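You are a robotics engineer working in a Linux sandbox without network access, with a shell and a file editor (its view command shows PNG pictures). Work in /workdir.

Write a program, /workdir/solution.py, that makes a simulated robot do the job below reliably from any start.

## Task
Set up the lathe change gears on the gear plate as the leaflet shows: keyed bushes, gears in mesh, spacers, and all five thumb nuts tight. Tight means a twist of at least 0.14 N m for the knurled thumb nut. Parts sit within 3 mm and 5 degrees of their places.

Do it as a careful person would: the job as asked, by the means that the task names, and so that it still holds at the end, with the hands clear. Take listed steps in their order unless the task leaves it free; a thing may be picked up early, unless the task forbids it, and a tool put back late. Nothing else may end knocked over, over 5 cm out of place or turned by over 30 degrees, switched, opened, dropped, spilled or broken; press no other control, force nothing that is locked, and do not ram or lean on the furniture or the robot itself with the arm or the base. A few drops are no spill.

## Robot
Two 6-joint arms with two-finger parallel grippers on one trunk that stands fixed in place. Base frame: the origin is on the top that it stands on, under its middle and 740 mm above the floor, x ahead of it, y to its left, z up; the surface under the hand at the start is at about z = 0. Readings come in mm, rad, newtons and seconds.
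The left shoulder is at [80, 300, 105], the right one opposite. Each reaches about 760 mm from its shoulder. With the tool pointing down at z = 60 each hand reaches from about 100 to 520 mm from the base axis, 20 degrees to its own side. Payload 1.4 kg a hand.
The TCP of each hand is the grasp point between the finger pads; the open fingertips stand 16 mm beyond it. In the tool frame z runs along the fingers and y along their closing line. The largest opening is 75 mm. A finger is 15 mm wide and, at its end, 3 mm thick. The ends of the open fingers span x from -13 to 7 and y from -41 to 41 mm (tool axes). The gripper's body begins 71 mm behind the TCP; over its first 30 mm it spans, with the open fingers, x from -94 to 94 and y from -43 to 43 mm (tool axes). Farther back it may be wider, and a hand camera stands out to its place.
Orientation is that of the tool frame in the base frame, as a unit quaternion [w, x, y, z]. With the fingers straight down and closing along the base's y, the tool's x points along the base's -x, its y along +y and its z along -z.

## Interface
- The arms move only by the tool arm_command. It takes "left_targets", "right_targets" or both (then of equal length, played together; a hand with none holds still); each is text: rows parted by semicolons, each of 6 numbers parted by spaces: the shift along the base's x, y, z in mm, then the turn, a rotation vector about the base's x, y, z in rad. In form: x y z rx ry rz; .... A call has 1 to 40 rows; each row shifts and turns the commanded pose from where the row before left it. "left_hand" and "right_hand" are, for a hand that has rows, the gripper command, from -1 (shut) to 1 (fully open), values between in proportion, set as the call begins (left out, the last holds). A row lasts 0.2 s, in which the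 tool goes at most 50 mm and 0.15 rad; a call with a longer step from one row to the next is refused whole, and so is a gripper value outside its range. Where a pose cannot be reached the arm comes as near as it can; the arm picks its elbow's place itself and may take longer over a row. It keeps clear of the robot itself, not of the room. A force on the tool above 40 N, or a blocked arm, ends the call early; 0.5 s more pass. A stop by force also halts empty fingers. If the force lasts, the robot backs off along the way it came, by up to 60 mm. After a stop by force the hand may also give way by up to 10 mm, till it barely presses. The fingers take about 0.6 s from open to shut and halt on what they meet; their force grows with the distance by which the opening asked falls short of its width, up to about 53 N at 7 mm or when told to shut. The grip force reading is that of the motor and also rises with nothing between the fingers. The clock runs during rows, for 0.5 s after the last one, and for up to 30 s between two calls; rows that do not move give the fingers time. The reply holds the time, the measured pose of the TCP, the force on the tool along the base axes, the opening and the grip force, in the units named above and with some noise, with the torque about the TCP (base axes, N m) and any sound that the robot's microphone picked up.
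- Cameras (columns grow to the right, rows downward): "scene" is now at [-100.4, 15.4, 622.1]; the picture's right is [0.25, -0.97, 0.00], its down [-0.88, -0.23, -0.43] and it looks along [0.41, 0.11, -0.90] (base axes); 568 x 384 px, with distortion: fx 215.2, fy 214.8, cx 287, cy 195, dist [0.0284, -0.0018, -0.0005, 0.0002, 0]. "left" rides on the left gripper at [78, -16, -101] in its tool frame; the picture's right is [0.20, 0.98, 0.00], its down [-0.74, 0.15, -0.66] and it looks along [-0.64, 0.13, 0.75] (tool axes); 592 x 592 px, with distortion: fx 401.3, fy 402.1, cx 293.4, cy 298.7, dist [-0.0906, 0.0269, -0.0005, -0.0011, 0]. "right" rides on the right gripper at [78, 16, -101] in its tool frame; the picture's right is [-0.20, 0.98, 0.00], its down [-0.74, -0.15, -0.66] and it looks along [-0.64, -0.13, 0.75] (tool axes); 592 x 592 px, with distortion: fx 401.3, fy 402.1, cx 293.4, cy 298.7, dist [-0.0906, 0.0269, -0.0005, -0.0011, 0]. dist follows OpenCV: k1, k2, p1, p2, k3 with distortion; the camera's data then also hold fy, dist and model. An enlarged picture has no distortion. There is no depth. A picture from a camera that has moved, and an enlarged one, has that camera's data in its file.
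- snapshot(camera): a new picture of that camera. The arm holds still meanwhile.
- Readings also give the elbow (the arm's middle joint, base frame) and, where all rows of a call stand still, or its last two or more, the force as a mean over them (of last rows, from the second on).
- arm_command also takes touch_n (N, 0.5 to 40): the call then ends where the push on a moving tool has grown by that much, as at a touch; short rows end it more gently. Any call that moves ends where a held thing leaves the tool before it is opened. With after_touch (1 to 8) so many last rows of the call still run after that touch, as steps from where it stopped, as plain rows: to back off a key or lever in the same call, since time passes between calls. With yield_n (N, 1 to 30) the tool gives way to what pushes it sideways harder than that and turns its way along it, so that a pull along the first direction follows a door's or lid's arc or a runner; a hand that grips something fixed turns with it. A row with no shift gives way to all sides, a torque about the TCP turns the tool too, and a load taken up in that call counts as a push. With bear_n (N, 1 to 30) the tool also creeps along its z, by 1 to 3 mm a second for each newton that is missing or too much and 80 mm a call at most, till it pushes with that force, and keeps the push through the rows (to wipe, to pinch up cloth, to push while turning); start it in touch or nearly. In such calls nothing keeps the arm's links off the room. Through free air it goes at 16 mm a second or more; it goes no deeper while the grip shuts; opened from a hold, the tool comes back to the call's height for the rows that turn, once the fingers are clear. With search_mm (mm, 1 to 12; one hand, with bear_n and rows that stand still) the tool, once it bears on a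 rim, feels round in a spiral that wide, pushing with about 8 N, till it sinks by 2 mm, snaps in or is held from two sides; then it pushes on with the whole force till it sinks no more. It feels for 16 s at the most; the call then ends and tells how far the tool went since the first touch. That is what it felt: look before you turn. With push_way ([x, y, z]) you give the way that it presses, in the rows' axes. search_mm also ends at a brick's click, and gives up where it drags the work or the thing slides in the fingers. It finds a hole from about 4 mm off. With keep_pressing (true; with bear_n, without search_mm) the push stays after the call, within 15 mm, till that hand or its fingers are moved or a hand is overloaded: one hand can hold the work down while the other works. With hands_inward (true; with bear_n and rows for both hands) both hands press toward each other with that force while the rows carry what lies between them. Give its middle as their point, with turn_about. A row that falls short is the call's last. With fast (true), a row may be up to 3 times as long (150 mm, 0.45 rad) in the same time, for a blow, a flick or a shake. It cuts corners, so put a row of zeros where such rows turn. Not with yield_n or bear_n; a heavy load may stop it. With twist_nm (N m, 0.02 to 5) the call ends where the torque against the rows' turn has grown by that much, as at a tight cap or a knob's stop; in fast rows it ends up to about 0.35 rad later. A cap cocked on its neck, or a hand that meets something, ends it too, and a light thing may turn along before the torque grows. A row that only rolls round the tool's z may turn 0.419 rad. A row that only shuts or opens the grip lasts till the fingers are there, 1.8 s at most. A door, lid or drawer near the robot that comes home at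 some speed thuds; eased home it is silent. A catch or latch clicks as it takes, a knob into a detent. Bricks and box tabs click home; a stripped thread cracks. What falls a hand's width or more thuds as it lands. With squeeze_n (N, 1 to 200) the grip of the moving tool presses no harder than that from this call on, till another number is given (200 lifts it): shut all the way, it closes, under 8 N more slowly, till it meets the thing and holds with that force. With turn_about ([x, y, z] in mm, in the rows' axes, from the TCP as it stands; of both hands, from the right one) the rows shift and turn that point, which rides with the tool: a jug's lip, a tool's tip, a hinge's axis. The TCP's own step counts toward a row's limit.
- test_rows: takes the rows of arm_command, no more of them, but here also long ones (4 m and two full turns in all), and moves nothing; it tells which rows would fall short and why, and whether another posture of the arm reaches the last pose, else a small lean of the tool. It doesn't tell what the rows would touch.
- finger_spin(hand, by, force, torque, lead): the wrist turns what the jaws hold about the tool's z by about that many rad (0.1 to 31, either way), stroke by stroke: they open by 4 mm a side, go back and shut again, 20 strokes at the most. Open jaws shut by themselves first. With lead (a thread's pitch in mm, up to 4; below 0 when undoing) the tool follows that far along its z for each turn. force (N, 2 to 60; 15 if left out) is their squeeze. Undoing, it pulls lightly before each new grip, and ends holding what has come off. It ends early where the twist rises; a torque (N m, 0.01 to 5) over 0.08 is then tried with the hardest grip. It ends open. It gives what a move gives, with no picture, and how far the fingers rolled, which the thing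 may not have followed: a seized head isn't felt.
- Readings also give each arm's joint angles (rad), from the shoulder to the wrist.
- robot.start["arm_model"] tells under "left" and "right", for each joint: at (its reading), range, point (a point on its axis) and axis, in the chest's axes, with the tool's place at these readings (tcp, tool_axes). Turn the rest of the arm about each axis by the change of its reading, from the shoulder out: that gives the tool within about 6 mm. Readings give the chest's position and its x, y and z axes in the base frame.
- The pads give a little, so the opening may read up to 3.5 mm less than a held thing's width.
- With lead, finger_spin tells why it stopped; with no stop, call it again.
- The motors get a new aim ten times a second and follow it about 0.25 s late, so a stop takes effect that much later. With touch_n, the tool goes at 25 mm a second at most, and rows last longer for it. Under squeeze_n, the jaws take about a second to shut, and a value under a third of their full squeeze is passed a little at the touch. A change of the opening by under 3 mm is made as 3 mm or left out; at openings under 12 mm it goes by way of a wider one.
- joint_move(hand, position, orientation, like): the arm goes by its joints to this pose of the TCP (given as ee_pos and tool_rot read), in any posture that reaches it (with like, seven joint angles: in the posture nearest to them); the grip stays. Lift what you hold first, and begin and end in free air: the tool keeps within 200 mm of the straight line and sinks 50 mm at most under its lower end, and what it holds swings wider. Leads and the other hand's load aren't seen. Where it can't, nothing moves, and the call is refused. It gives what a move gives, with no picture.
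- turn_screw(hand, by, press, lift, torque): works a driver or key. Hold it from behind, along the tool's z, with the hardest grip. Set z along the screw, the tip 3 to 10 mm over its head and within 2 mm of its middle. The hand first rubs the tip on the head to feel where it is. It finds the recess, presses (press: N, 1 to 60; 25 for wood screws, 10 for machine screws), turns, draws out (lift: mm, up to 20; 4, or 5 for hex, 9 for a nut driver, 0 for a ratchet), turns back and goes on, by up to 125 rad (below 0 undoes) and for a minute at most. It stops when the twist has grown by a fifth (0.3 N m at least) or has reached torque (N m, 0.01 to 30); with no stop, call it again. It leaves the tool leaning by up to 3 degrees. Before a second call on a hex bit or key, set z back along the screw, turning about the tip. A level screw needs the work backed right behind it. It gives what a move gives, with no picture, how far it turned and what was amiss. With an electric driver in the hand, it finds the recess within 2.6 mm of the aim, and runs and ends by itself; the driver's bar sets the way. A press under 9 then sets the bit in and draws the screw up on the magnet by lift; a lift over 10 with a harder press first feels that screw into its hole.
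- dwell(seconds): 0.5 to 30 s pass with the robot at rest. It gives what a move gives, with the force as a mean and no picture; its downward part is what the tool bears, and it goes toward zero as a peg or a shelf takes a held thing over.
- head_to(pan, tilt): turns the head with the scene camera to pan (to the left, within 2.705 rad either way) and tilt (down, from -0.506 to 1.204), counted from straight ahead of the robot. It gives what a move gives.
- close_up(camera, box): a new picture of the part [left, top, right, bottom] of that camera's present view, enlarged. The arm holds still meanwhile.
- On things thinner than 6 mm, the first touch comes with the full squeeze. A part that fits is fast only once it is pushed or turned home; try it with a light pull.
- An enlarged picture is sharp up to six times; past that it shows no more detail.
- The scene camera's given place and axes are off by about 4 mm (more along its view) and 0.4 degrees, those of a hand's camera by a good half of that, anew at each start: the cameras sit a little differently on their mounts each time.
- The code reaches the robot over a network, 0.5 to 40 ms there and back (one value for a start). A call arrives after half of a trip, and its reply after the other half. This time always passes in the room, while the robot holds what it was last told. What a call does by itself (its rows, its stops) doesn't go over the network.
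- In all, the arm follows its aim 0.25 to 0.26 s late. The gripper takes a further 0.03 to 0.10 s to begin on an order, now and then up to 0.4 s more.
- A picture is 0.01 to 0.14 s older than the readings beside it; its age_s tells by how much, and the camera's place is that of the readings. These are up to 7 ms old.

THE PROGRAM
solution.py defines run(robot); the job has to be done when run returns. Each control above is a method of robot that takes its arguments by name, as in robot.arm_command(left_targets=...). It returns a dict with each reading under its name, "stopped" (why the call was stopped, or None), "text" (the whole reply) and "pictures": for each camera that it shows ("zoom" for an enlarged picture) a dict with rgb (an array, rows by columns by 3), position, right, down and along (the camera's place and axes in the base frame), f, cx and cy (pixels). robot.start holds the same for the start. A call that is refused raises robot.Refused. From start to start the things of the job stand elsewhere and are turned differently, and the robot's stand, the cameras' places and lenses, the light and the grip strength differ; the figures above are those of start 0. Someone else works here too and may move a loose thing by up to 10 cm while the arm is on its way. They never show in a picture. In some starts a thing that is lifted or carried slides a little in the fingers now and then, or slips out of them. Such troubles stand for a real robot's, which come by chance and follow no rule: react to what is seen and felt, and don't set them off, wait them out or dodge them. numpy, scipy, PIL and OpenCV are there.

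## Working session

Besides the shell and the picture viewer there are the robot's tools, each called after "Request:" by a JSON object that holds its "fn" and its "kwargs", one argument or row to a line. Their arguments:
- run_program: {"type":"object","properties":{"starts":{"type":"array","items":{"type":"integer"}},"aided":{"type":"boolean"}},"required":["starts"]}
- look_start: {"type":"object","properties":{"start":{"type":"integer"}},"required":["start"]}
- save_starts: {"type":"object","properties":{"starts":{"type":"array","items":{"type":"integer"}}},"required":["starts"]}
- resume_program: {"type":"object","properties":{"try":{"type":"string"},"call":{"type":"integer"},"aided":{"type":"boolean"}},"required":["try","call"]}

Start 0 reads:
clock: 0.0
left_ee_pos: [395.7, 295.0, 109.0]
left_tool_rot: [-0.011, -0.001, 1.0, -0.003]
left_wrist_force: [0.6, -0.9, -0.1]
left_moment: [0.01, 0.0, -0.01]
left_grip_width: 75.1
left_grasp_force: 0.0
left_joint angles: [0.009, 0.442, 0.0, 1.351, 1.37, 1.562, 0.01]
left_elbow: [193.1, 298.9, 344.0]
right_ee_pos: [398.5, -295.5, 118.8]
right_tool_rot: [-0.013, 0.002, 1.0, 0.004]
right_wrist_force: [-1.5, -0.3, 0.2]
right_moment: [-0.05, 0.01, 0.01]
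right_grip_width: 75.1
right_grasp_force: 0.1
right_joint angles: [0.009, 0.461, 0.0, 1.286, 1.422, 1.564, 0.012]
right_elbow: [197.1, -298.9, 341.7]
chest position: [0.0, -0.0, 105.1]
chest axes: [[1.0, 0.0, 0.0], [0.0, 1.0, 0.0], [0.0, 0.0, 1.0]]
head pan, tilt: [0.253, 1.131]
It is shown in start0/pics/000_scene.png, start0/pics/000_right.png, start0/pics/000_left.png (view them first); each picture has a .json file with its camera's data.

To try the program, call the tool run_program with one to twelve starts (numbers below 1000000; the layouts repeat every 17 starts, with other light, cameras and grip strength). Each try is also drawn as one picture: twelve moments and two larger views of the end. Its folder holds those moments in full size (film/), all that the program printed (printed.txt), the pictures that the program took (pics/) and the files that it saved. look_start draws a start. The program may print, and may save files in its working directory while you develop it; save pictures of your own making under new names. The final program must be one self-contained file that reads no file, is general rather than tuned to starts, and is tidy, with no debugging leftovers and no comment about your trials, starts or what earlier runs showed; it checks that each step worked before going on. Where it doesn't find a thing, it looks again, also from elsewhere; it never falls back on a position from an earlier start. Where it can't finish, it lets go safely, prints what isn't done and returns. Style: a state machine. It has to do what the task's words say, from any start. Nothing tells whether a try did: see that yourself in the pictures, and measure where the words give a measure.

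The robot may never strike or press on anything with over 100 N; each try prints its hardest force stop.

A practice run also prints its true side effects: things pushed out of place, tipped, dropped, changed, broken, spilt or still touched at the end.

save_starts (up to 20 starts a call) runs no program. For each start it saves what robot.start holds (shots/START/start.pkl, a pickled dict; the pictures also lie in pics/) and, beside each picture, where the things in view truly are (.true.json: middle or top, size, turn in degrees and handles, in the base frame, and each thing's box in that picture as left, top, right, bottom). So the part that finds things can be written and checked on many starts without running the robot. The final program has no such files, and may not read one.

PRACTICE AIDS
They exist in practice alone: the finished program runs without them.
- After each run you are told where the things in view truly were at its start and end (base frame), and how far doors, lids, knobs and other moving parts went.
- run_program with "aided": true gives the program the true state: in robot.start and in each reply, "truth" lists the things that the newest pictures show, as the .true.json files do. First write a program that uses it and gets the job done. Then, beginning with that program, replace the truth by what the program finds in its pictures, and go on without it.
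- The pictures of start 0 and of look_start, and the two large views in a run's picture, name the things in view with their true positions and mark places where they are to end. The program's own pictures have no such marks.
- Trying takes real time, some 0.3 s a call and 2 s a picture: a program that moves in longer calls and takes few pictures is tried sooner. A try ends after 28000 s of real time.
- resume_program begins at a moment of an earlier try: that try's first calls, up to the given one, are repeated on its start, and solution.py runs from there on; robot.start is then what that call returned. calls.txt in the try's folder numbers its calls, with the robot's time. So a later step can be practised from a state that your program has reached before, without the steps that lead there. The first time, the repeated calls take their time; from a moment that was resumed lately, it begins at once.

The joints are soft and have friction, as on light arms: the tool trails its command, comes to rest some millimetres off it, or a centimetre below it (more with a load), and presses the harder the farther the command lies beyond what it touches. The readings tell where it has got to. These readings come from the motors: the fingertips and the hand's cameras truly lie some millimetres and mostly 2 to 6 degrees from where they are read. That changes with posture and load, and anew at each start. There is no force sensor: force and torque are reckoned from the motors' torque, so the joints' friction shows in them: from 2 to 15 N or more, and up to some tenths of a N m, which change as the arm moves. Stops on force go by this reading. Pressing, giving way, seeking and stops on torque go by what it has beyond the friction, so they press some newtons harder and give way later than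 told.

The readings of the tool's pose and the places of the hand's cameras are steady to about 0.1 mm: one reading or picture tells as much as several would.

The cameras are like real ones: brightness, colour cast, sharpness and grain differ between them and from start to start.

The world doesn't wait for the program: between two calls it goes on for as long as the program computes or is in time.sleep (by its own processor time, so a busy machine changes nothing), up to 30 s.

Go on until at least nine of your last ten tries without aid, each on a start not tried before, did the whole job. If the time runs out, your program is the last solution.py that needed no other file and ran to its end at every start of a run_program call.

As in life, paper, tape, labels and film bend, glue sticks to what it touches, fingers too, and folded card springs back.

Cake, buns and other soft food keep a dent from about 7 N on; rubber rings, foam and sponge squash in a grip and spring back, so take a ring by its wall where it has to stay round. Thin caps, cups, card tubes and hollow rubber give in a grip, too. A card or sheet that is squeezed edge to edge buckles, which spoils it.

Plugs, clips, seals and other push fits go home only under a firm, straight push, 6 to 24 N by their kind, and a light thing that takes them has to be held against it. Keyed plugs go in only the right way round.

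```bash
cd /workdir && ls -laR . | head -50 && cat start0/pics/*.json; nproc; free -g; python3 -c "import cv2, scipy, numpy; print(cv2.__version__, scipy.__version__, numpy.__version__)"; pip list 2>/dev/null
```

```text
.:
total 16
drwxr-xr-x  4 agent agent 4096 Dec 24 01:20 .
drwxr-xr-x 22 root  root  4096 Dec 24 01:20 ..
drwxr-xr-x  2 agent agent 4096 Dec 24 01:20 pics
drwxr-xr-x  3 agent agent 4096 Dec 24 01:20 start0

./pics:
total 8
drwxr-xr-x 2 agent agent 4096 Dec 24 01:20 .
drwxr-xr-x 4 agent agent 4096 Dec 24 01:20 ..

./start0:
total 12
drwxr-xr-x 3 agent agent 4096 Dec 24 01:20 .
drwxr-xr-x 4 agent agent 4096 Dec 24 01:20 ..
drwxr-xr-x 2 agent agent 4096 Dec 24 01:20 pics

./start0/pics:
total 1212
drwxr-xr-x 2 agent agent   4096 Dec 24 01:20 .
drwxr-xr-x 3 agent agent   4096 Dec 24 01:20 ..
-rw-r--r-- 1 agent agent    273 Jan  1  1970 000_left.json
-rw-r--r-- 1 agent agent 476188 Jan  1  1970 000_left.png
-rw-r--r-- 1 agent agent    277 Jan  1  1970 000_right.json
-rw-r--r-- 1 agent agent 412384 Jan  1  1970 000_right.png
-rw-r--r-- 1 agent agent    274 Jan  1  1970 000_scene.json
-rw-r--r-- 1 agent agent 326785 Jan  1  1970 000_scene.png
{"position": [319.7, 278.7, 210.5], "right": [-0.205, 0.9788, -0.0055], "down": [0.7518, 0.161, 0.6395], "along": [0.6268, 0.127, -0.7688], "f": 401.3, "cx": 293.4, "cy": 298.7, "fy": 402.1, "dist": [-0.0906, 0.0269, -0.0005, -0.0011, 0], "model": "radial", "age_s": 0.037}{"position": [323.1, -279.5, 221.7], "right": [0.2062, 0.9785, 0.0006], "down": [0.7541, -0.1592, 0.6372], "along": [0.6236, -0.1309, -0.7707], "f": 401.3, "cx": 293.4, "cy": 298.7, "fy": 402.1, "dist": [-0.0906, 0.0269, -0.0005, -0.0011, 0], "model": "radial", "age_s": 0.037}{"position": [-100.4, 15.4, 622.1], "right": [0.2501, -0.9682, 0.0], "down": [-0.8758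, -0.2263, -0.4264], "along": [0.4128, 0.1066, -0.9045], "f": 215.2, "cx": 287.0, "cy": 195.0, "fy": 214.8, "dist": [0.0284, -0.0018, -0.0005, 0.0002, 0], "model": "radial", "age_s": 0.031}2
               total        used        free      shared  buff/cache   available
Mem:               3           0           3           0           0           3
Swap:              0           0           0
4.12.0 1.16.1 2.3.5
```

View /workdir/start0/pics/000_scene.png

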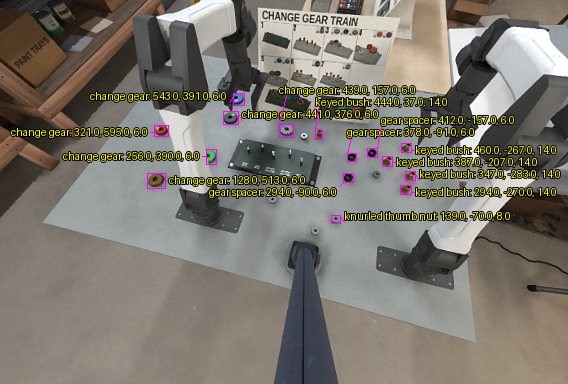

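View /workdir/start0/pics/000_right.png

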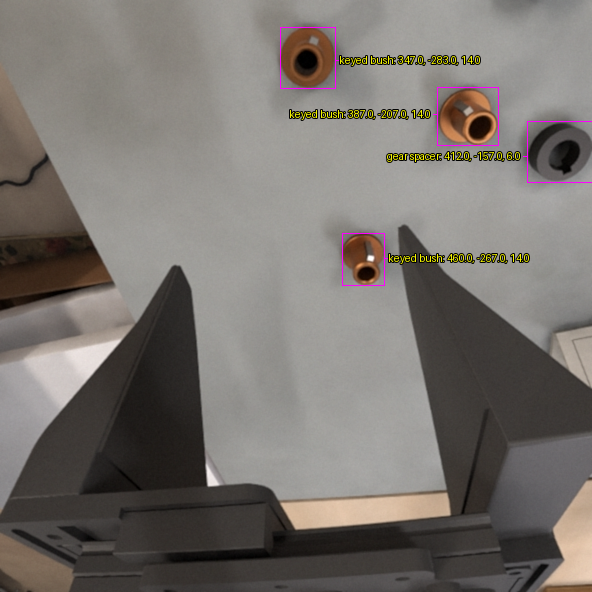

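View /workdir/start0/pics/000_left.png

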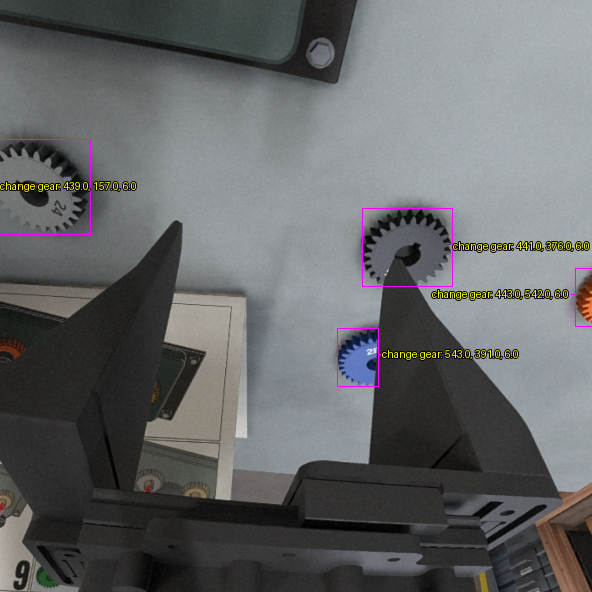

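Request:
{"fn": "save_starts", "kwargs": {
  "starts": [0,1,2,3,4,5,6,7,8,9,10,11,12,13,14,15,16]
}}

```text
shots/0: start.pkl, pics/000_scene.true.json, pics/000_right.true.json, pics/000_left.true.json
shots/1: start.pkl, pics/000_scene.true.json, pics/000_right.true.json, pics/000_left.true.json
shots/2: start.pkl, pics/000_scene.true.json, pics/000_right.true.json, pics/000_left.true.json
shots/3: start.pkl, pics/000_scene.true.json, pics/000_right.true.json, pics/000_left.true.json
shots/4: start.pkl, pics/000_scene.true.json, pics/000_right.true.json, pics/000_left.true.json
shots/5: start.pkl, pics/000_scene.true.json, pics/000_right.true.json, pics/000_left.true.json
shots/6: start.pkl, pics/000_scene.true.json, pics/000_right.true.json, pics/000_left.true.json
shots/7: start.pkl, pics/000_scene.true.json, pics/000_right.true.json, pics/000_left.true.json
shots/8: start.pkl, pics/000_scene.true.json, pics/000_right.true.json, pics/000_left.true.json
shots/9: start.pkl, pics/000_scene.true.json, pics/000_right.true.json, pics/000_left.true.json
shots/10: start.pkl, pics/000_scene.true.json, pics/000_right.true.json, pics/000_left.true.json
shots/11: start.pkl, pics/000_scene.true.json, pics/000_right.true.json, pics/000_left.true.json
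shots/12: start.pkl, pics/000_scene.true.json, pics/000_right.true.json, pics/000_left.true.json
shots/13: start.pkl, pics/000_scene.true.json, pics/000_right.true.json, pics/000_left.true.json
shots/14: start.pkl, pics/000_scene.true.json, pics/000_right.true.json, pics/000_left.true.json
shots/15: start.pkl, pics/000_scene.true.json, pics/000_right.true.json, pics/000_left.true.json
shots/16: start.pkl, pics/000_scene.true.json, pics/000_right.true.json, pics/000_left.true.json
```

Request:
{"fn": "look_start", "kwargs": {
  "start": 0
}}

```text
clock: 0.0
left_ee_pos: [395.7, 295.0, 109.0]
left_tool_rot: [-0.011, -0.001, 1.0, -0.003]
left_wrist_force: [0.6, -0.9, -0.1]
left_moment: [0.01, 0.0, -0.01]
left_grip_width: 75.1
left_grasp_force: 0.0
left_joint angles: [0.009, 0.442, 0.0, 1.351, 1.37, 1.562, 0.01]
left_elbow: [193.1, 298.9, 344.0]
right_ee_pos: [398.5, -295.5, 118.8]
right_tool_rot: [-0.013, 0.002, 1.0, 0.004]
right_wrist_force: [-1.5, -0.3, 0.2]
right_moment: [-0.05, 0.01, 0.01]
right_grip_width: 75.1
right_grasp_force: 0.1
right_joint angles: [0.009, 0.461, 0.0, 1.286, 1.422, 1.564, 0.012]
right_elbow: [197.1, -298.9, 341.7]
chest position: [0.0, -0.0, 105.1]
chest axes: [[1.0, 0.0, 0.0], [0.0, 1.0, 0.0], [0.0, 0.0, 1.0]]
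head pan, tilt: [0.253, 1.131]
pictures: runs/002_start0/pics/000_scene.png, runs/002_start0/pics/000_right.png, runs/002_start0/pics/000_left.png
```

```bash
cd /workdir && cat shots/0/pics/000_scene.true.json; echo; cat shots/0/pics/000_left.true.json; echo; cat shots/0/pics/000_right.true.json; echo; python3 -c "
import pickle
s=pickle.load(open('shots/0/start.pkl','rb'))
for k,v in s.items():
    if k=='pictures':
        for c,p in v.items():
            print(c,{a:(b if a!='rgb' else b.shape) for a,b in p.items()})
    else: print(k,v)
"
```

```text
{"time_s": 0.0, "things": [{"name": "keyed bush", "centre": [294.0, -270.0, 14.0], "size": [26.0, 25.0, 27.0], "yaw": -38.0, "tilt": 0, "foot_top_z": [0.0, 27.0], "box": [400, 185, 411, 194]}, {"name": "change gear", "centre": [128.0, 513.0, 6.0], "size": [48.0, 48.0, 11.0], "yaw": 17.0, "tilt": 0, "foot_top_z": [0.0, 11.0], "box": [147, 173, 165, 188]}, {"name": "gear spacer", "centre": [378.0, -91.0, 6.0], "size": [27.0, 28.0, 11.0], "yaw": 87.0, "tilt": 0, "foot_top_z": [0.0, 11.0], "box": [347, 153, 356, 161]}, {"name": "keyed bush", "centre": [387.0, -207.0, 14.0], "size": [26.0, 25.0, 27.0], "yaw": -148.0, "tilt": 0, "foot_top_z": [0.0, 27.0], "box": [382, 156, 392, 166]}, {"name": "change gear", "centre": [441.0, 376.0, 6.0], "size": [54.0, 54.0, 11.0], "yaw": 164.0, "tilt": 0, "foot_top_z": [0.0, 11.0], "box": [223, 111, 238, 124]}, {"name": "gear spacer", "centre": [294.0, -90.0, 6.0], "size": [27.0, 28.0, 11.0], "yaw": -117.0, "tilt": 0, "foot_top_z": [0.0, 11.0], "box": [343, 173, 353, 182]}, {"name": "keyed bush", "centre": [444.0, 37.0, 14.0], "size": [26.0, 25.0, 27.0], "yaw": -105.0, "tilt": 0, "foot_top_z": [0.0, 27.0], "box": [315, 129, 322, 139]}, {"name": "change gear", "centre": [439.0, 157.0, 6.0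], "size": [52.0, 52.0, 11.0], "yaw": -119.0, "tilt": 0, "foot_top_z": [0.0, 11.0], "box": [279, 124, 293, 137]}, {"name": "change gear", "centre": [256.0, 390.0, 6.0], "size": [56.0, 56.0, 11.0], "yaw": -91.0, "tilt": 0, "foot_top_z": [0.0, 11.0], "box": [206, 149, 216, 164]}, {"name": "keyed bush", "centre": [347.0, -283.0, 14.0], "size": [26.0, 25.0, 27.0], "yaw": 150.0, "tilt": 0, "foot_top_z": [0.0, 27.0], "box": [405, 171, 415, 180]}, {"name": "change gear", "centre": [321.0, 595.0, 6.0], "size": [44.0, 44.0, 11.0], "yaw": -90.0, "tilt": 0, "foot_top_z": [0.0, 11.0], "box": [154, 125, 168, 136]}, {"name": "change gear", "centre": [543.0, 391.0, 6.0], "size": [60.0, 60.0, 11.0], "yaw": 28.0, "tilt": 0, "foot_top_z": [0.0, 11.0], "box": [233, 93, 244, 105]}, {"name": "keyed bush", "centre": [460.0, -267.0, 14.0], "size": [26.0, 25.0, 27.0], "yaw": 157.0, "tilt": 0, "foot_top_z": [0.0, 27.0], "box": [401, 143, 411, 152]}, {"name": "change gear", "centre": [443.0, 542.0, 6.0], "size": [58.0, 58.0, 11.0], "yaw": -8.0, "tilt": 0, "foot_top_z": [0.0, 11.0]}, {"name": "gear spacer", "centre": [412.0, -157.0, 6.0], "size": [27.0, 28.0, 11.0], "yaw": 19.0, "tilt": 0, "foot_top_z": [0.0, 11.0], "box": [367, 148, 377, 157]}, {"name": "knurled thumb nut", "centre": [139.0, -70.0, 8.0], "size": [24.0, 24.0, 15.0], "yaw": -176.0, "tilt": 0, "foot_top_z": [0.0, 15.0], "box": [331, 215, 340, 223]}]}
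{"time_s": 0.0, "things": [{"name": "keyed bush", "centre": [294.0, -270.0, 14.0], "size": [26.0, 25.0, 27.0], "yaw": -38.0, "tilt": 0, "foot_top_z": [0.0, 27.0]}, {"name": "change gear", "centre": [128.0, 513.0, 6.0], "size": [48.0, 48.0, 11.0], "yaw": 17.0, "tilt": 0, "foot_top_z": [0.0, 11.0]}, {"name": "gear spacer", "centre": [378.0, -91.0, 6.0], "size": [27.0, 28.0, 11.0], "yaw": 87.0, "tilt": 0, "foot_top_z": [0.0, 11.0]}, {"name": "keyed bush", "centre": [387.0, -207.0, 14.0], "size": [26.0, 25.0, 27.0], "yaw": -148.0, "tilt": 0, "foot_top_z": [0.0, 27.0]}, {"name": "change gear", "centre": [441.0, 376.0, 6.0], "size": [54.0, 54.0, 11.0], "yaw": 164.0, "tilt": 0, "foot_top_z": [0.0, 11.0], "box": [362, 208, 452, 286]}, {"name": "gear spacer", "centre": [294.0, -90.0, 6.0], "size": [27.0, 28.0, 11.0], "yaw": -117.0, "tilt": 0, "foot_top_z": [0.0, 11.0]}, {"name": "keyed bush", "centre": [444.0, 37.0, 14.0], "size": [26.0, 25.0, 27.0], "yaw": -105.0, "tilt": 0, "foot_top_z": [0.0, 27.0]}, {"name": "change gear", "centre": [439.0, 157.0, 6.0], "size": [52.0, 52.0, 11.0], "yaw": -119.0, "tilt": 0, "foot_top_z": [0.0, 11.0], "box": [-15, 139, 90, 234]}, {"name": "change gear", "centre": [256.0, 390.0, 6.0], "size": [56.0, 56.0, 11.0], "yaw": -91.0, "tilt": 0, "foot_top_z": [0.0, 11.0]}, {"name": "keyed bush", "centre": [347.0, -283.0, 14.0], "size": [26.0, 25.0, 27.0], "yaw": 150.0, "tilt": 0, "foot_top_z": [0.0, 27.0]}, {"name": "change gear", "centre": [321.0, 595.0, 6.0], "size": [44.0, 44.0, 11.0], "yaw": -90.0, "tilt": 0, "foot_top_z": [0.0, 11.0]}, {"name": "change gear", "centre": [543.0, 391.0, 6.0], "size": [60.0, 60.0, 11.0], "yaw": 28.0, "tilt": 0, "foot_top_z": [0.0, 11.0], "box": [337, 328, 378, 386]}, {"name": "keyed bush", "centre": [460.0, -267.0, 14.0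], "size": [26.0, 25.0, 27.0], "yaw": 157.0, "tilt": 0, "foot_top_z": [0.0, 27.0]}, {"name": "change gear", "centre": [443.0, 542.0, 6.0], "size": [58.0, 58.0, 11.0], "yaw": -8.0, "tilt": 0, "foot_top_z": [0.0, 11.0], "box": [575, 268, 601, 326]}, {"name": "gear spacer", "centre": [412.0, -157.0, 6.0], "size": [27.0, 28.0, 11.0], "yaw": 19.0, "tilt": 0, "foot_top_z": [0.0, 11.0]}, {"name": "knurled thumb nut", "centre": [139.0, -70.0, 8.0], "size": [24.0, 24.0, 15.0], "yaw": -176.0, "tilt": 0, "foot_top_z": [0.0, 15.0]}]}
{"time_s": 0.0, "things": [{"name": "keyed bush", "centre": [294.0, -270.0, 14.0], "size": [26.0, 25.0, 27.0], "yaw": -38.0, "tilt": 0, "foot_top_z": [0.0, 27.0]}, {"name": "change gear", "centre": [128.0, 513.0, 6.0], "size": [48.0, 48.0, 11.0], "yaw": 17.0, "tilt": 0, "foot_top_z": [0.0, 11.0]}, {"name": "gear spacer", "centre": [378.0, -91.0, 6.0], "size": [27.0, 28.0, 11.0], "yaw": 87.0, "tilt": 0, "foot_top_z": [0.0, 11.0]}, {"name": "keyed bush", "centre": [387.0, -207.0, 14.0], "size": [26.0, 25.0, 27.0], "yaw": -148.0, "tilt": 0, "foot_top_z": [0.0, 27.0], "box": [437, 87, 498, 145]}, {"name": "change gear", "centre": [441.0, 376.0, 6.0], "size": [54.0, 54.0, 11.0], "yaw": 164.0, "tilt": 0, "foot_top_z": [0.0, 11.0]}, {"name": "gear spacer", "centre": [294.0, -90.0, 6.0], "size": [27.0, 28.0, 11.0], "yaw": -117.0, "tilt": 0, "foot_top_z": [0.0, 11.0]}, {"name": "keyed bush", "centre": [444.0, 37.0, 14.0], "size": [26.0, 25.0, 27.0], "yaw": -105.0, "tilt": 0, "foot_top_z": [0.0, 27.0]}, {"name": "change gear", "centre": [439.0, 157.0, 6.0], "size": [52.0, 52.0, 11.0], "yaw": -119.0, "tilt": 0, "foot_top_z": [0.0, 11.0]}, {"name": "change gear", "centre": [256.0, 390.0, 6.0], "size": [56.0, 56.0, 11.0], "yaw": -91.0, "tilt": 0, "foot_top_z": [0.0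, 11.0]}, {"name": "keyed bush", "centre": [347.0, -283.0, 14.0], "size": [26.0, 25.0, 27.0], "yaw": 150.0, "tilt": 0, "foot_top_z": [0.0, 27.0], "box": [280, 27, 335, 88]}, {"name": "change gear", "centre": [321.0, 595.0, 6.0], "size": [44.0, 44.0, 11.0], "yaw": -90.0, "tilt": 0, "foot_top_z": [0.0, 11.0]}, {"name": "change gear", "centre": [543.0, 391.0, 6.0], "size": [60.0, 60.0, 11.0], "yaw": 28.0, "tilt": 0, "foot_top_z": [0.0, 11.0]}, {"name": "keyed bush", "centre": [460.0, -267.0, 14.0], "size": [26.0, 25.0, 27.0], "yaw": 157.0, "tilt": 0, "foot_top_z": [0.0, 27.0], "box": [342, 233, 384, 285]}, {"name": "change gear", "centre": [443.0, 542.0, 6.0], "size": [58.0, 58.0, 11.0], "yaw": -8.0, "tilt": 0, "foot_top_z": [0.0, 11.0]}, {"name": "gear spacer", "centre": [412.0, -157.0, 6.0], "size": [27.0, 28.0, 11.0], "yaw": 19.0, "tilt": 0, "foot_top_z": [0.0, 11.0], "box": [527, 121, 593, 182]}, {"name": "knurled thumb nut", "centre": [139.0, -70.0, 8.0], "size": [24.0, 24.0, 15.0], "yaw": -176.0, "tilt": 0, "foot_top_z": [0.0, 15.0]}]}
stopped None
text clock: 0.0
left_ee_pos: [395.7, 295.0, 109.0]
left_tool_rot: [-0.011, -0.001, 1.0, -0.003]
left_wrist_force: [0.6, -0.9, -0.1]
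left_moment: [0.01, 0.0, -0.01]
left_grip_width: 75.1
left_grasp_force: 0.0
left_joint angles: [0.009, 0.442, 0.0, 1.351, 1.37, 1.562, 0.01]
left_elbow: [193.1, 298.9, 344.0]
right_ee_pos: [398.5, -295.5, 118.8]
right_tool_rot: [-0.013, 0.002, 1.0, 0.004]
right_wrist_force: [-1.5, -0.3, 0.2]
right_moment: [-0.05, 0.01, 0.01]
right_grip_width: 75.1
right_grasp_force: 0.1
right_joint angles: [0.009, 0.461, 0.0, 1.286, 1.422, 1.564, 0.012]
right_elbow: [197.1, -298.9, 341.7]
chest position: [0.0, -0.0, 105.1]
chest axes: [[1.0, 0.0, 0.0], [0.0, 1.0, 0.0], [0.0, 0.0, 1.0]]
head pan, tilt: [0.253, 1.131]
clock 0.0
left_ee_pos [395.7, 295.0, 109.0]
left_tool_rot [-0.011, -0.001, 1.0, -0.003]
left_wrist_force [0.6, -0.9, -0.1]
left_moment [0.01, 0.0, -0.01]
left_grip_width 75.1
left_grasp_force 0.0
left_joint angles [0.009, 0.442, 0.0, 1.351, 1.37, 1.562, 0.01]
left_elbow [193.1, 298.9, 344.0]
right_ee_pos [398.5, -295.5, 118.8]
right_tool_rot [-0.013, 0.002, 1.0, 0.004]
right_wrist_force [-1.5, -0.3, 0.2]
right_moment [-0.05, 0.01, 0.01]
right_grip_width 75.1
right_grasp_force 0.1
right_joint angles [0.009, 0.461, 0.0, 1.286, 1.422, 1.564, 0.012]
right_elbow [197.1, -298.9, 341.7]
chest position [0.0, -0.0, 105.1]
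chest axes [[1.0, 0.0, 0.0], [0.0, 1.0, 0.0], [0.0, 0.0, 1.0]]
head pan, tilt [0.253, 1.131]
scene {'position': array([-100.4,   15.4,  622.1]), 'right': array([ 0.2501, -0.9682,  0.    ]), 'down': array([-0.8758, -0.2263, -0.4264]), 'along': array([ 0.4128,  0.1066, -0.9045]), 'f': 215.2, 'cx': 287.0, 'cy': 195.0, 'fy': 214.8, 'dist': array([ 0.0284, -0.0018, -0.0005,  0.0002,  0.    ]), 'model': 'radial', 'age_s': 0.031, 'rgb': (384, 568, 3)}
right {'position': array([ 323.1, -279.5,  221.7]), 'right': array([2.062e-01, 9.785e-01, 6.000e-04]), 'down': array([ 0.7541, -0.1592,  0.6372]), 'along': array([ 0.6236, -0.1309, -0.7707]), 'f': 401.3, 'cx': 293.4, 'cy': 298.7, 'fy': 402.1, 'dist': array([-0.0906,  0.0269, -0.0005, -0.0011,  0.    ]), 'model': 'radial', 'age_s': 0.037, 'rgb': (592, 592, 3)}
left {'position': array([319.7, 278.7, 210.5]), 'right': array([-0.205 ,  0.9788, -0.0055]), 'down': array([0.7518, 0.161 , 0.6395]), 'along': array([ 0.6268,  0.127 , -0.7688]), 'f': 401.3, 'cx': 293.4, 'cy': 298.7, 'fy': 402.1, 'dist': array([-0.0906,  0.0269, -0.0005, -0.0011,  0.    ]), 'model': 'radial', 'age_s': 0.037, 'rgb': (592, 592, 3)}
arm_model {'left': {'at': [0.0096, 0.44157, 0.0, 1.35176, 1.37061, 1.56277, 0.01134], 'range': [[-2.58309, 3.01942], [-1.53589, 2.05949], [0.0, 0.0], [0.03491, 3.05433], [-1.53589, 1.53589], [0.03491, 3.10669], [-2.05949, 2.05949]], 'point': [[60.0, 300.0, -40.9], [80.0, 299.8, 0.0], [80.0, 299.8, 0.0], [192.8, 298.7, 238.7], [445.0, 296.3, 243.2], [482.8, 296.0, 168.3], [442.6, 296.1, 133.9]], 'axis': [[0.0, 0.0, -1.0], [0.0095, 1.0, 0.0], [0.0, 0.0, 0.0], [0.0095, 1.0, 0.0], [0.0095, 1.0, 0.0], [0.9997, -0.0095, -0.0222], [0.0223, 0.0078, 0.9997]], 'slides': [False, False, False, False, False, False, False], 'tcp': [395.7, 295.0, 3.9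], 'tool_axes': [[-0.9998, -0.0018, 0.0223], [-0.0019, 1.0, -0.0078], [-0.0223, -0.0078, -0.9997]]}, 'right': {'at': [0.00785, 0.46024, 0.0, 1.28596, 1.42175, 1.56294, 0.01169], 'range': [[-2.58309, 3.01942], [-1.53589, 2.05949], [0.0, 0.0], [0.03491, 3.05433], [-1.53589, 1.53589], [0.03491, 3.10669], [-2.05949, 2.05949]], 'point': [[60.0, -300.0, -40.9], [80.0, -299.8, 0.0], [80.0, -299.8, 0.0], [197.3, -298.9, 236.6], [449.0, -296.9, 252.9], [486.5, -296.6, 177.9], [446.1, -296.7, 143.6]], 'axis': [[0.0, 0.0, 1.0], [-0.0079, 1.0, 0.0], [0.0, 0.0, 0.0], [-0.0079, 1.0, 0.0], [-0.0079, 1.0, 0.0], [-0.9996, -0.0079, 0.0264], [-0.0264, 0.0076, -0.9996]], 'slides': [False, False, False, False, False, False, False], 'tcp': [398.6, -295.5, 13.8], 'tool_axes': [[-0.9996, 0.0037, 0.0265], [0.0039, 1.0, 0.0075], [-0.0264, 0.0076, -0.9996]]}}
```

```bash
cd /workdir && mkdir -p tmp && python3 -c "
from PIL import Image
ims=[Image.open(f'shots/{i}/pics/000_scene.png') for i in range(17)]
for k in range(2):
    W=Image.new('RGB',(568*3,384*3))
    for j,im in enumerate(ims[k*9:k*9+9]):
        W.paste(im,((j%3)*568,(j//3)*384))
    W.save(f'tmp/scenes{k}.png')
"
```

```text
(no output)
```

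View /workdir/tmp/scenes0.png

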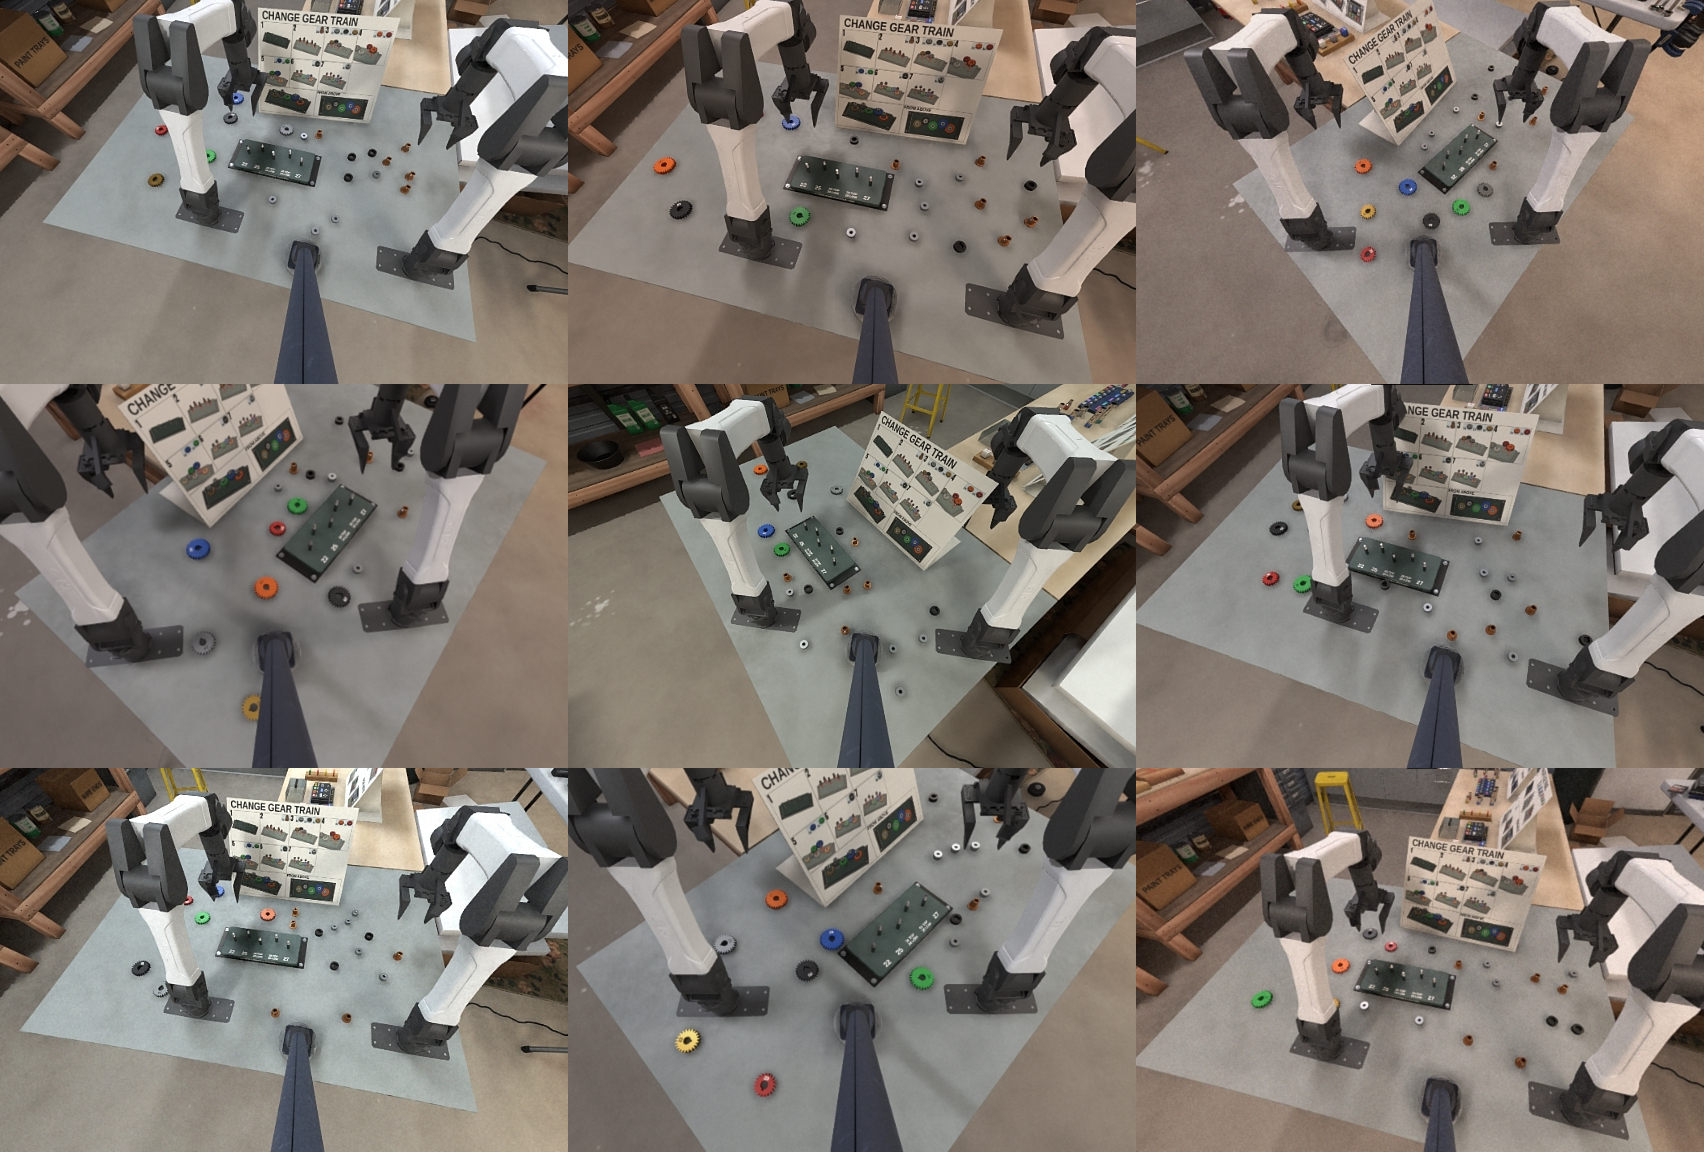

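View /workdir/tmp/scenes1.png

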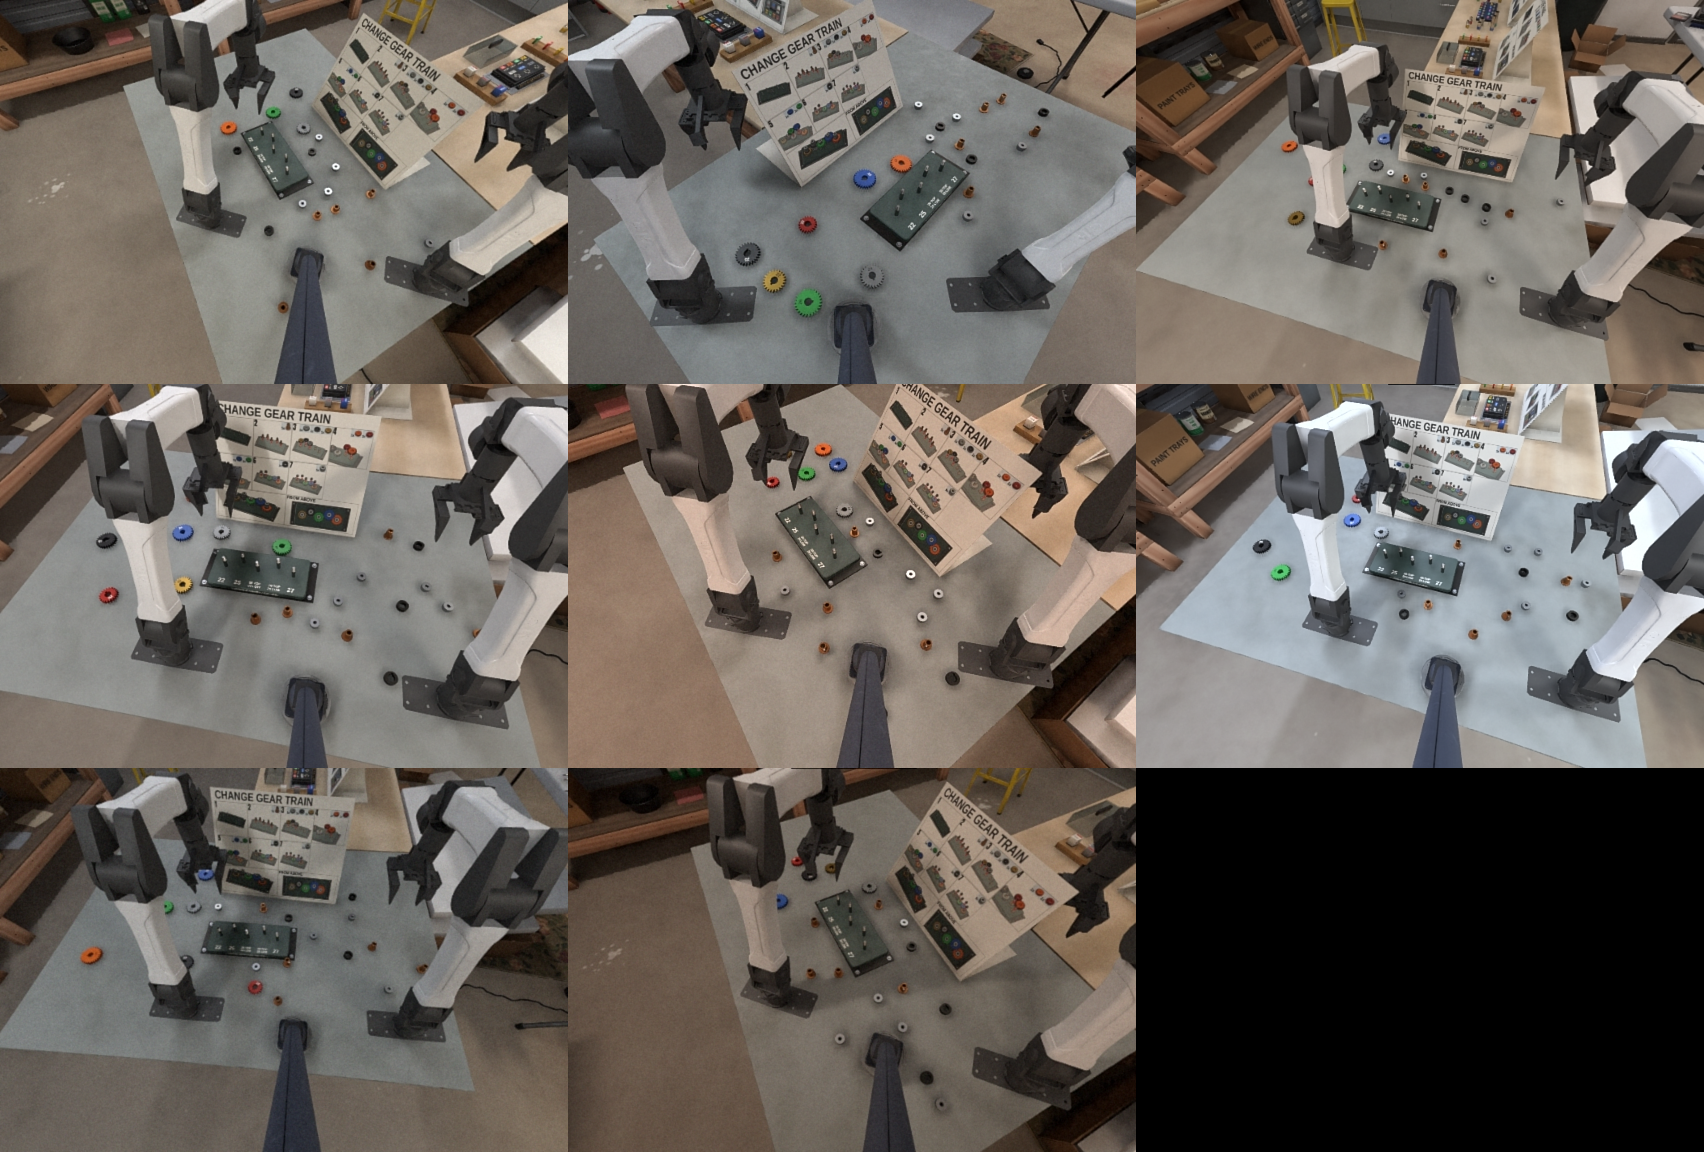

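```bash
cd /workdir && cat > solution.py <<'EOF'
import numpy as np, pickle
def run(robot):
    print(robot.start.get('truth'))
    for box in ([250,0,410,130],[255,20,330,65],[325,20,400,70],[255,55,330,95],[315,55,400,95],[255,80,325,125],[310,80,385,130],[220,120,330,200],[255,135,305,185]):
        r=robot.close_up(camera='scene',box=box)
        print(r['text'])
        print({a:(b if a!='rgb' else b.shape) for a,b in r['pictures']['zoom'].items()})
        print(r.get('truth'))
    print(dir(robot))
EOF
```

```text
(no output)
```

Request:
{"fn": "run_program", "kwargs": {
  "starts": [0],
  "aided": true
}}

```text
start 0: the program ran to its end; ended at 0 s after 9 calls; force stops 0; side effects: none; picture: runs/003_start0/film.png
truly, at the start (base frame, mm): keyed bush middle [294.0, -270.0, 14.0], turned -38.0 degrees; change gear middle [128.0, 513.0, 6.0], turned 17.0 degrees; gear spacer middle [378.0, -91.0, 6.0], turned 87.0 degrees; keyed bush middle [387.0, -207.0, 14.0], turned -148.0 degrees; change gear middle [441.0, 376.0, 6.0], turned 164.0 degrees; gear spacer middle [294.0, -90.0, 6.0], turned -117.0 degrees; keyed bush middle [444.0, 37.0, 14.0], turned -105.0 degrees; change gear middle [439.0, 157.0, 6.0], turned -119.0 degrees; change gear middle [256.0, 390.0, 6.0], turned -91.0 degrees; keyed bush middle [347.0, -283.0, 14.0], turned 150.0 degrees; change gear middle [321.0, 595.0, 6.0], turned -90.0 degrees; change gear middle [543.0, 391.0, 6.0], turned 28.0 degrees; keyed bush middle [460.0, -267.0, 14.0], turned 157.0 degrees; change gear middle [443.0, 542.0, 6.0], turned -8.0 degrees; gear spacer middle [412.0, -157.0, 6.0], turned 19.0 degrees; knurled thumb nut middle [139.0, -70.0, 8.0], turned -176.0 degrees
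truly, at the end (base frame, mm): keyed bush middle [294.0, -270.0, 14.0], turned -38.0 degrees; change gear middle [128.0, 513.0, 6.0], turned 17.0 degrees; gear spacer middle [378.0, -91.0, 6.0], turned 87.0 degrees; keyed bush middle [387.0, -207.0, 14.0], turned -148.0 degrees; change gear middle [441.0, 376.0, 6.0], turned 164.0 degrees; gear spacer middle [294.0, -90.0, 6.0], turned -117.0 degrees; keyed bush middle [444.0, 37.0, 14.0], turned -105.0 degrees; change gear middle [439.0, 157.0, 6.0], turned -119.0 degrees; change gear middle [256.0, 390.0, 6.0], turned -91.0 degrees; keyed bush middle [347.0, -283.0, 14.0], turned 150.0 degrees; change gear middle [321.0, 595.0, 6.0], turned -90.0 degrees; change gear middle [543.0, 391.0, 6.0], turned 28.0 degrees; keyed bush middle [460.0, -267.0, 14.0], turned 157.0 degrees; change gear middle [443.0, 542.0, 6.0], turned -8.0 degrees; gear spacer middle [412.0, -157.0, 6.0], turned 19.0 degrees; knurled thumb nut middle [139.0, -70.0, 8.0], turned -176.0 degrees
': 'change gear', 'centre': [128.0, 513.0, 6.0], 'size': [48.0, 48.0, 11.0], 'yaw': 17.0, 'tilt': 0, 'foot_top_z': [0.0, 11.0]}, {'name': 'gear spacer', 'centre': [378.0, -91.0, 6.0], 'size': [27.0, 28.0, 11.0], 'yaw': 87.0, 'tilt': 0, 'foot_top_z': [0.0, 11.0]}, {'name': 'keyed bush', 'centre': [387.0, -207.0, 14.0], 'size': [26.0, 25.0, 27.0], 'yaw': -148.0, 'tilt': 0, 'foot_top_z': [0.0, 27.0]}, {'name': 'change gear', 'centre': [441.0, 376.0, 6.0], 'size': [54.0, 54.0, 11.0], 'yaw': 164.0, 'tilt': 0, 'foot_top_z': [0.0, 11.0]}, {'name': 'gear spacer', 'centre': [294.0, -90.0, 6.0], 'size': [27.0, 28.0, 11.0], 'yaw': -117.0, 'tilt': 0, 'foot_top_z': [0.0, 11.0]}, {'name': 'keyed bush', 'centre': [444.0, 37.0, 14.0], 'size': [26.0, 25.0, 27.0], 'yaw':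 -105.0, 'tilt': 0, 'foot_top_z': [0.0, 27.0]}, {'name': 'change gear', 'centre': [439.0, 157.0, 6.0], 'size': [52.0, 52.0, 11.0], 'yaw': -119.0, 'tilt': 0, 'foot_top_z': [0.0, 11.0]}, {'name': 'change gear', 'centre': [256.0, 390.0, 6.0], 'size': [56.0, 56.0, 11.0], 'yaw': -91.0, 'tilt': 0, 'foot_top_z': [0.0, 11.0]}, {'name': 'keyed bush', 'centre': [347.0, -283.0, 14.0], 'size': [26.0, 25.0, 27.0], 'yaw': 150.0, 'tilt': 0, 'foot_top_z': [0.0, 27.0]}, {'name': 'change gear', 'centre': [321.0, 595.0, 6.0], 'size': [44.0, 44.0, 11.0], 'yaw': -90.0, 'tilt': 0, 'foot_top_z': [0.0, 11.0]}, {'name': 'change gear', 'centre': [543.0, 391.0, 6.0], 'size': [60.0, 60.0, 11.0], 'yaw': 28.0, 'tilt': 0, 'foot_top_z': [0.0, 11.0]}, {'name': 'keyed bush', 'centre': [460.0, -267.0, 14.0], 'size': [26.0, 25.0, 27.0], 'yaw': 157.0, 'tilt': 0, 'foot_top_z': [0.0, 27.0]}, {'name': 'change gear', 'centre': [443.0, 542.0, 6.0], 'size': [58.0, 58.0, 11.0], 'yaw': -8.0, 'tilt': 0, 'foot_top_z': [0.0, 11.0]}, {'name': 'gear spacer', 'centre': [412.0, -157.0, 6.0], 'size': [27.0, 28.0, 11.0], 'yaw': 19.0, 'tilt': 0, 'foot_top_z': [0.0, 11.0]}, {'name': 'knurled thumb nut', 'centre': [139.0, -70.0, 8.0], 'size': [24.0, 24.0, 15.0], 'yaw': -176.0, 'tilt': 0, 'foot_top_z': [0.0, 15.0]}]
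['Refused', '__class__', '__delattr__', '__dict__', '__dir__', '__doc__', '__eq__', '__firstlineno__', '__format__', '__ge__', '__getattr__', '__getattribute__', '__getstate__', '__gt__', '__hash__', '__init__', '__init_subclass__', '__le__', '__lt__', '__module__', '__ne__', '__new__', '__reduce__', '__reduce_ex__', '__repr__', '__setattr__', '__sizeof__', '__static_attributes__', '__str__', '__subclasshook__', '__weakref__', '_answer', '_n', 'start']
```

```bash
cd /workdir && ls runs/003_start0 runs/003_start0/*; cat runs/003_start0/calls.txt; grep -v "^\[{" runs/003_start0/printed.txt | cut -c1-400 | head -40; python3 -c "
from PIL import Image
import glob
for f in sorted(glob.glob('runs/003_start0/pics/*.png')): print(f,Image.open(f).size)"
```

```text
runs/003_start0/calls.txt
runs/003_start0/film.png
runs/003_start0/printed.txt
runs/003_start0/solution.py

runs/003_start0:
calls.txt
film
film.png
pics
printed.txt
solution.py

runs/003_start0/film:
00_0s.png
01_0s.png
02_0s.png
03_0s.png
04_0s.png
05_0s.png
06_0s.png
07_0s.png
08_0s.png
09_0s.png
10_0s.png
11_0s.png

runs/003_start0/pics:
000_left.json
000_left.png
000_right.json
000_right.png
000_scene.json
000_scene.png
001_zoom.json
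001_zoom.png
002_zoom.json
002_zoom.png
003_zoom.json
003_zoom.png
004_zoom.json
004_zoom.png
005_zoom.json
005_zoom.png
006_zoom.json
006_zoom.png
007_zoom.json
007_zoom.png
008_zoom.json
008_zoom.png
009_zoom.json
009_zoom.png
1 0.1 s close_up
2 0.1 s close_up
3 0.1 s close_up
4 0.2 s close_up
5 0.2 s close_up
6 0.3 s close_up
7 0.3 s close_up
8 0.3 s close_up
9 0.4 s close_up
3.02 times; it has an f, cx and cy of its own
{'position': array([-100.4,   15.4,  622.1]), 'right': array([ 0.2501, -0.9682,  0.    ]), 'down': array([-0.8758, -0.2263, -0.4264]), 'along': array([ 0.4128,  0.1066, -0.9045]), 'f': 650.8, 'cx': 155.9, 'cy': 577.3, 'age_s': 0.024, 'rgb': (383, 568, 3)}
7.66 times; it has an f, cx and cy of its own
{'position': array([-100.4,   15.4,  622.1]), 'right': array([ 0.2501, -0.9682,  0.    ]), 'down': array([-0.8758, -0.2263, -0.4264]), 'along': array([ 0.4128,  0.1066, -0.9045]), 'f': 1648.9, 'cx': 242.3, 'cy': 1343.9, 'age_s': 0.031, 'rgb': (383, 568, 3)}
7.69 times; it has an f, cx and cy of its own
{'position': array([-100.4,   15.4,  622.1]), 'right': array([ 0.2501, -0.9682,  0.    ]), 'down': array([-0.8758, -0.2263, -0.4264]), 'along': array([ 0.4128,  0.1066, -0.9045]), 'f': 1654.2, 'cx': -286.3, 'cy': 1325.5, 'age_s': 0.047, 'rgb': (383, 568, 3)}
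7.63 times; it has an f, cx and cy of its own
{'position': array([-100.4,   15.4,  622.1]), 'right': array([ 0.2501, -0.9682,  0.    ]), 'down': array([-0.8758, -0.2263, -0.4264]), 'along': array([ 0.4128,  0.1066, -0.9045]), 'f': 1641.9, 'cx': 242.5, 'cy': 1098.8, 'age_s': 0.054, 'rgb': (383, 568, 3)}
6.78 times; it has an f, cx and cy of its own
{'position': array([-100.4,   15.4,  622.1]), 'right': array([ 0.2501, -0.9682,  0.    ]), 'down': array([-0.8758, -0.2263, -0.4264]), 'along': array([ 0.4128,  0.1066, -0.9045]), 'f': 1458.7, 'cx': -187.4, 'cy': 995.2, 'age_s': 0.027, 'rgb': (383, 568, 3)}
8.14 times; it has an f, cx and cy of its own
{'position': array([-100.4,   15.4,  622.1]), 'right': array([ 0.2501, -0.9682,  0.    ]), 'down': array([-0.8758, -0.2263, -0.4264]), 'along': array([ 0.4128,  0.1066, -0.9045]), 'f': 1752.7, 'cx': 259.5, 'cy': 940.8, 'age_s': 0.044, 'rgb': (383, 568, 3)}
7.64 times; it has an f, cx and cy of its own
{'position': array([-100.4,   15.4,  622.1]), 'right': array([ 0.2501, -0.9682,  0.    ]), 'down': array([-0.8758, -0.2263, -0.4264]), 'along': array([ 0.4128,  0.1066, -0.9045]), 'f': 1643.6, 'cx': -174.0, 'cy': 873.8, 'age_s': 0.05, 'rgb': (383, 568, 3)}
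4.79 times; it has an f, cx and cy of its own
{'position': array([-100.4,   15.4,  622.1]), 'right': array([ 0.2501, -0.9682,  0.    ]), 'down': array([-0.8758, -0.2263, -0.4264]), 'along': array([ 0.4128,  0.1066, -0.9045]), 'f': 1031.6, 'cx': 341.2, 'cy': 358.7, 'age_s': 0.047, 'rgb': (383, 568, 3)}
7.66 times; it has an f, cx and cy of its own
{'position': array([-100.4,   15.4,  622.1]), 'right': array([ 0.2501, -0.9682,  0.    ]), 'down': array([-0.8758, -0.2263, -0.4264]), 'along': array([ 0.4128,  0.1066, -0.9045]), 'f': 1647.9, 'cx': 337.4, 'cy': 459.2, 'age_s': 0.03, 'rgb': (383, 568, 3)}
['Refused', '__class__', '__delattr__', '__dict__', '__dir__', '__doc__', '__eq__', '__firstlineno__', '__format__', '__ge__', '__getattr__', '__getattribute__', '__getstate__', '__gt__', '__hash__', '__init__', '__init_subclass__', '__le__', '__lt__', '__module__', '__ne__', '__new__', '__reduce__', '__reduce_ex__', '__repr__', '__setattr__', '__sizeof__', '__static_attributes__', '__str__', '__s
runs/003_start0/pics/000_left.png (592, 592)
runs/003_start0/pics/000_right.png (592, 592)
runs/003_start0/pics/000_scene.png (568, 384)
runs/003_start0/pics/001_zoom.png (568, 383)
runs/003_start0/pics/002_zoom.png (568, 383)
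runs/003_start0/pics/003_zoom.png (568, 383)
runs/003_start0/pics/004_zoom.png (568, 383)
runs/003_start0/pics/005_zoom.png (568, 383)
runs/003_start0/pics/006_zoom.png (568, 383)
runs/003_start0/pics/007_zoom.png (568, 383)
runs/003_start0/pics/008_zoom.png (568, 383)
runs/003_start0/pics/009_zoom.png (568, 383)
```

View /workdir/runs/003_start0/film.png

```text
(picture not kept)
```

```bash
cd /workdir && cat > mont.py <<'EOF'
import sys
from PIL import Image, ImageDraw
def mont(files,out,cols=3,scale=1.0,label=True):
    ims=[Image.open(f).convert('RGB') for f in files]
    ims=[im.resize((int(im.width*scale),int(im.height*scale)),Image.LANCZOS) for im in ims]
    w=max(i.width for i in ims);h=max(i.height for i in ims)
    rows=(len(ims)+cols-1)//cols
    W=Image.new('RGB',(w*cols,h*rows))
    for j,im in enumerate(ims):
        W.paste(im,((j%cols)*w,(j//cols)*h))
        if label: ImageDraw.Draw(W).text(((j%cols)*w+2,(j//cols)*h+2),files[j].split('/')[-1],fill=(255,255,0))
    W.save(out)
if __name__=='__main__':
    mont(sys.argv[4:],sys.argv[1],int(sys.argv[2]),float(sys.argv[3]))
EOF
python3 mont.py tmp/m.png 3 1 runs/003_start0/pics/00[1-9]_zoom.png
```

```text
(no output)
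```

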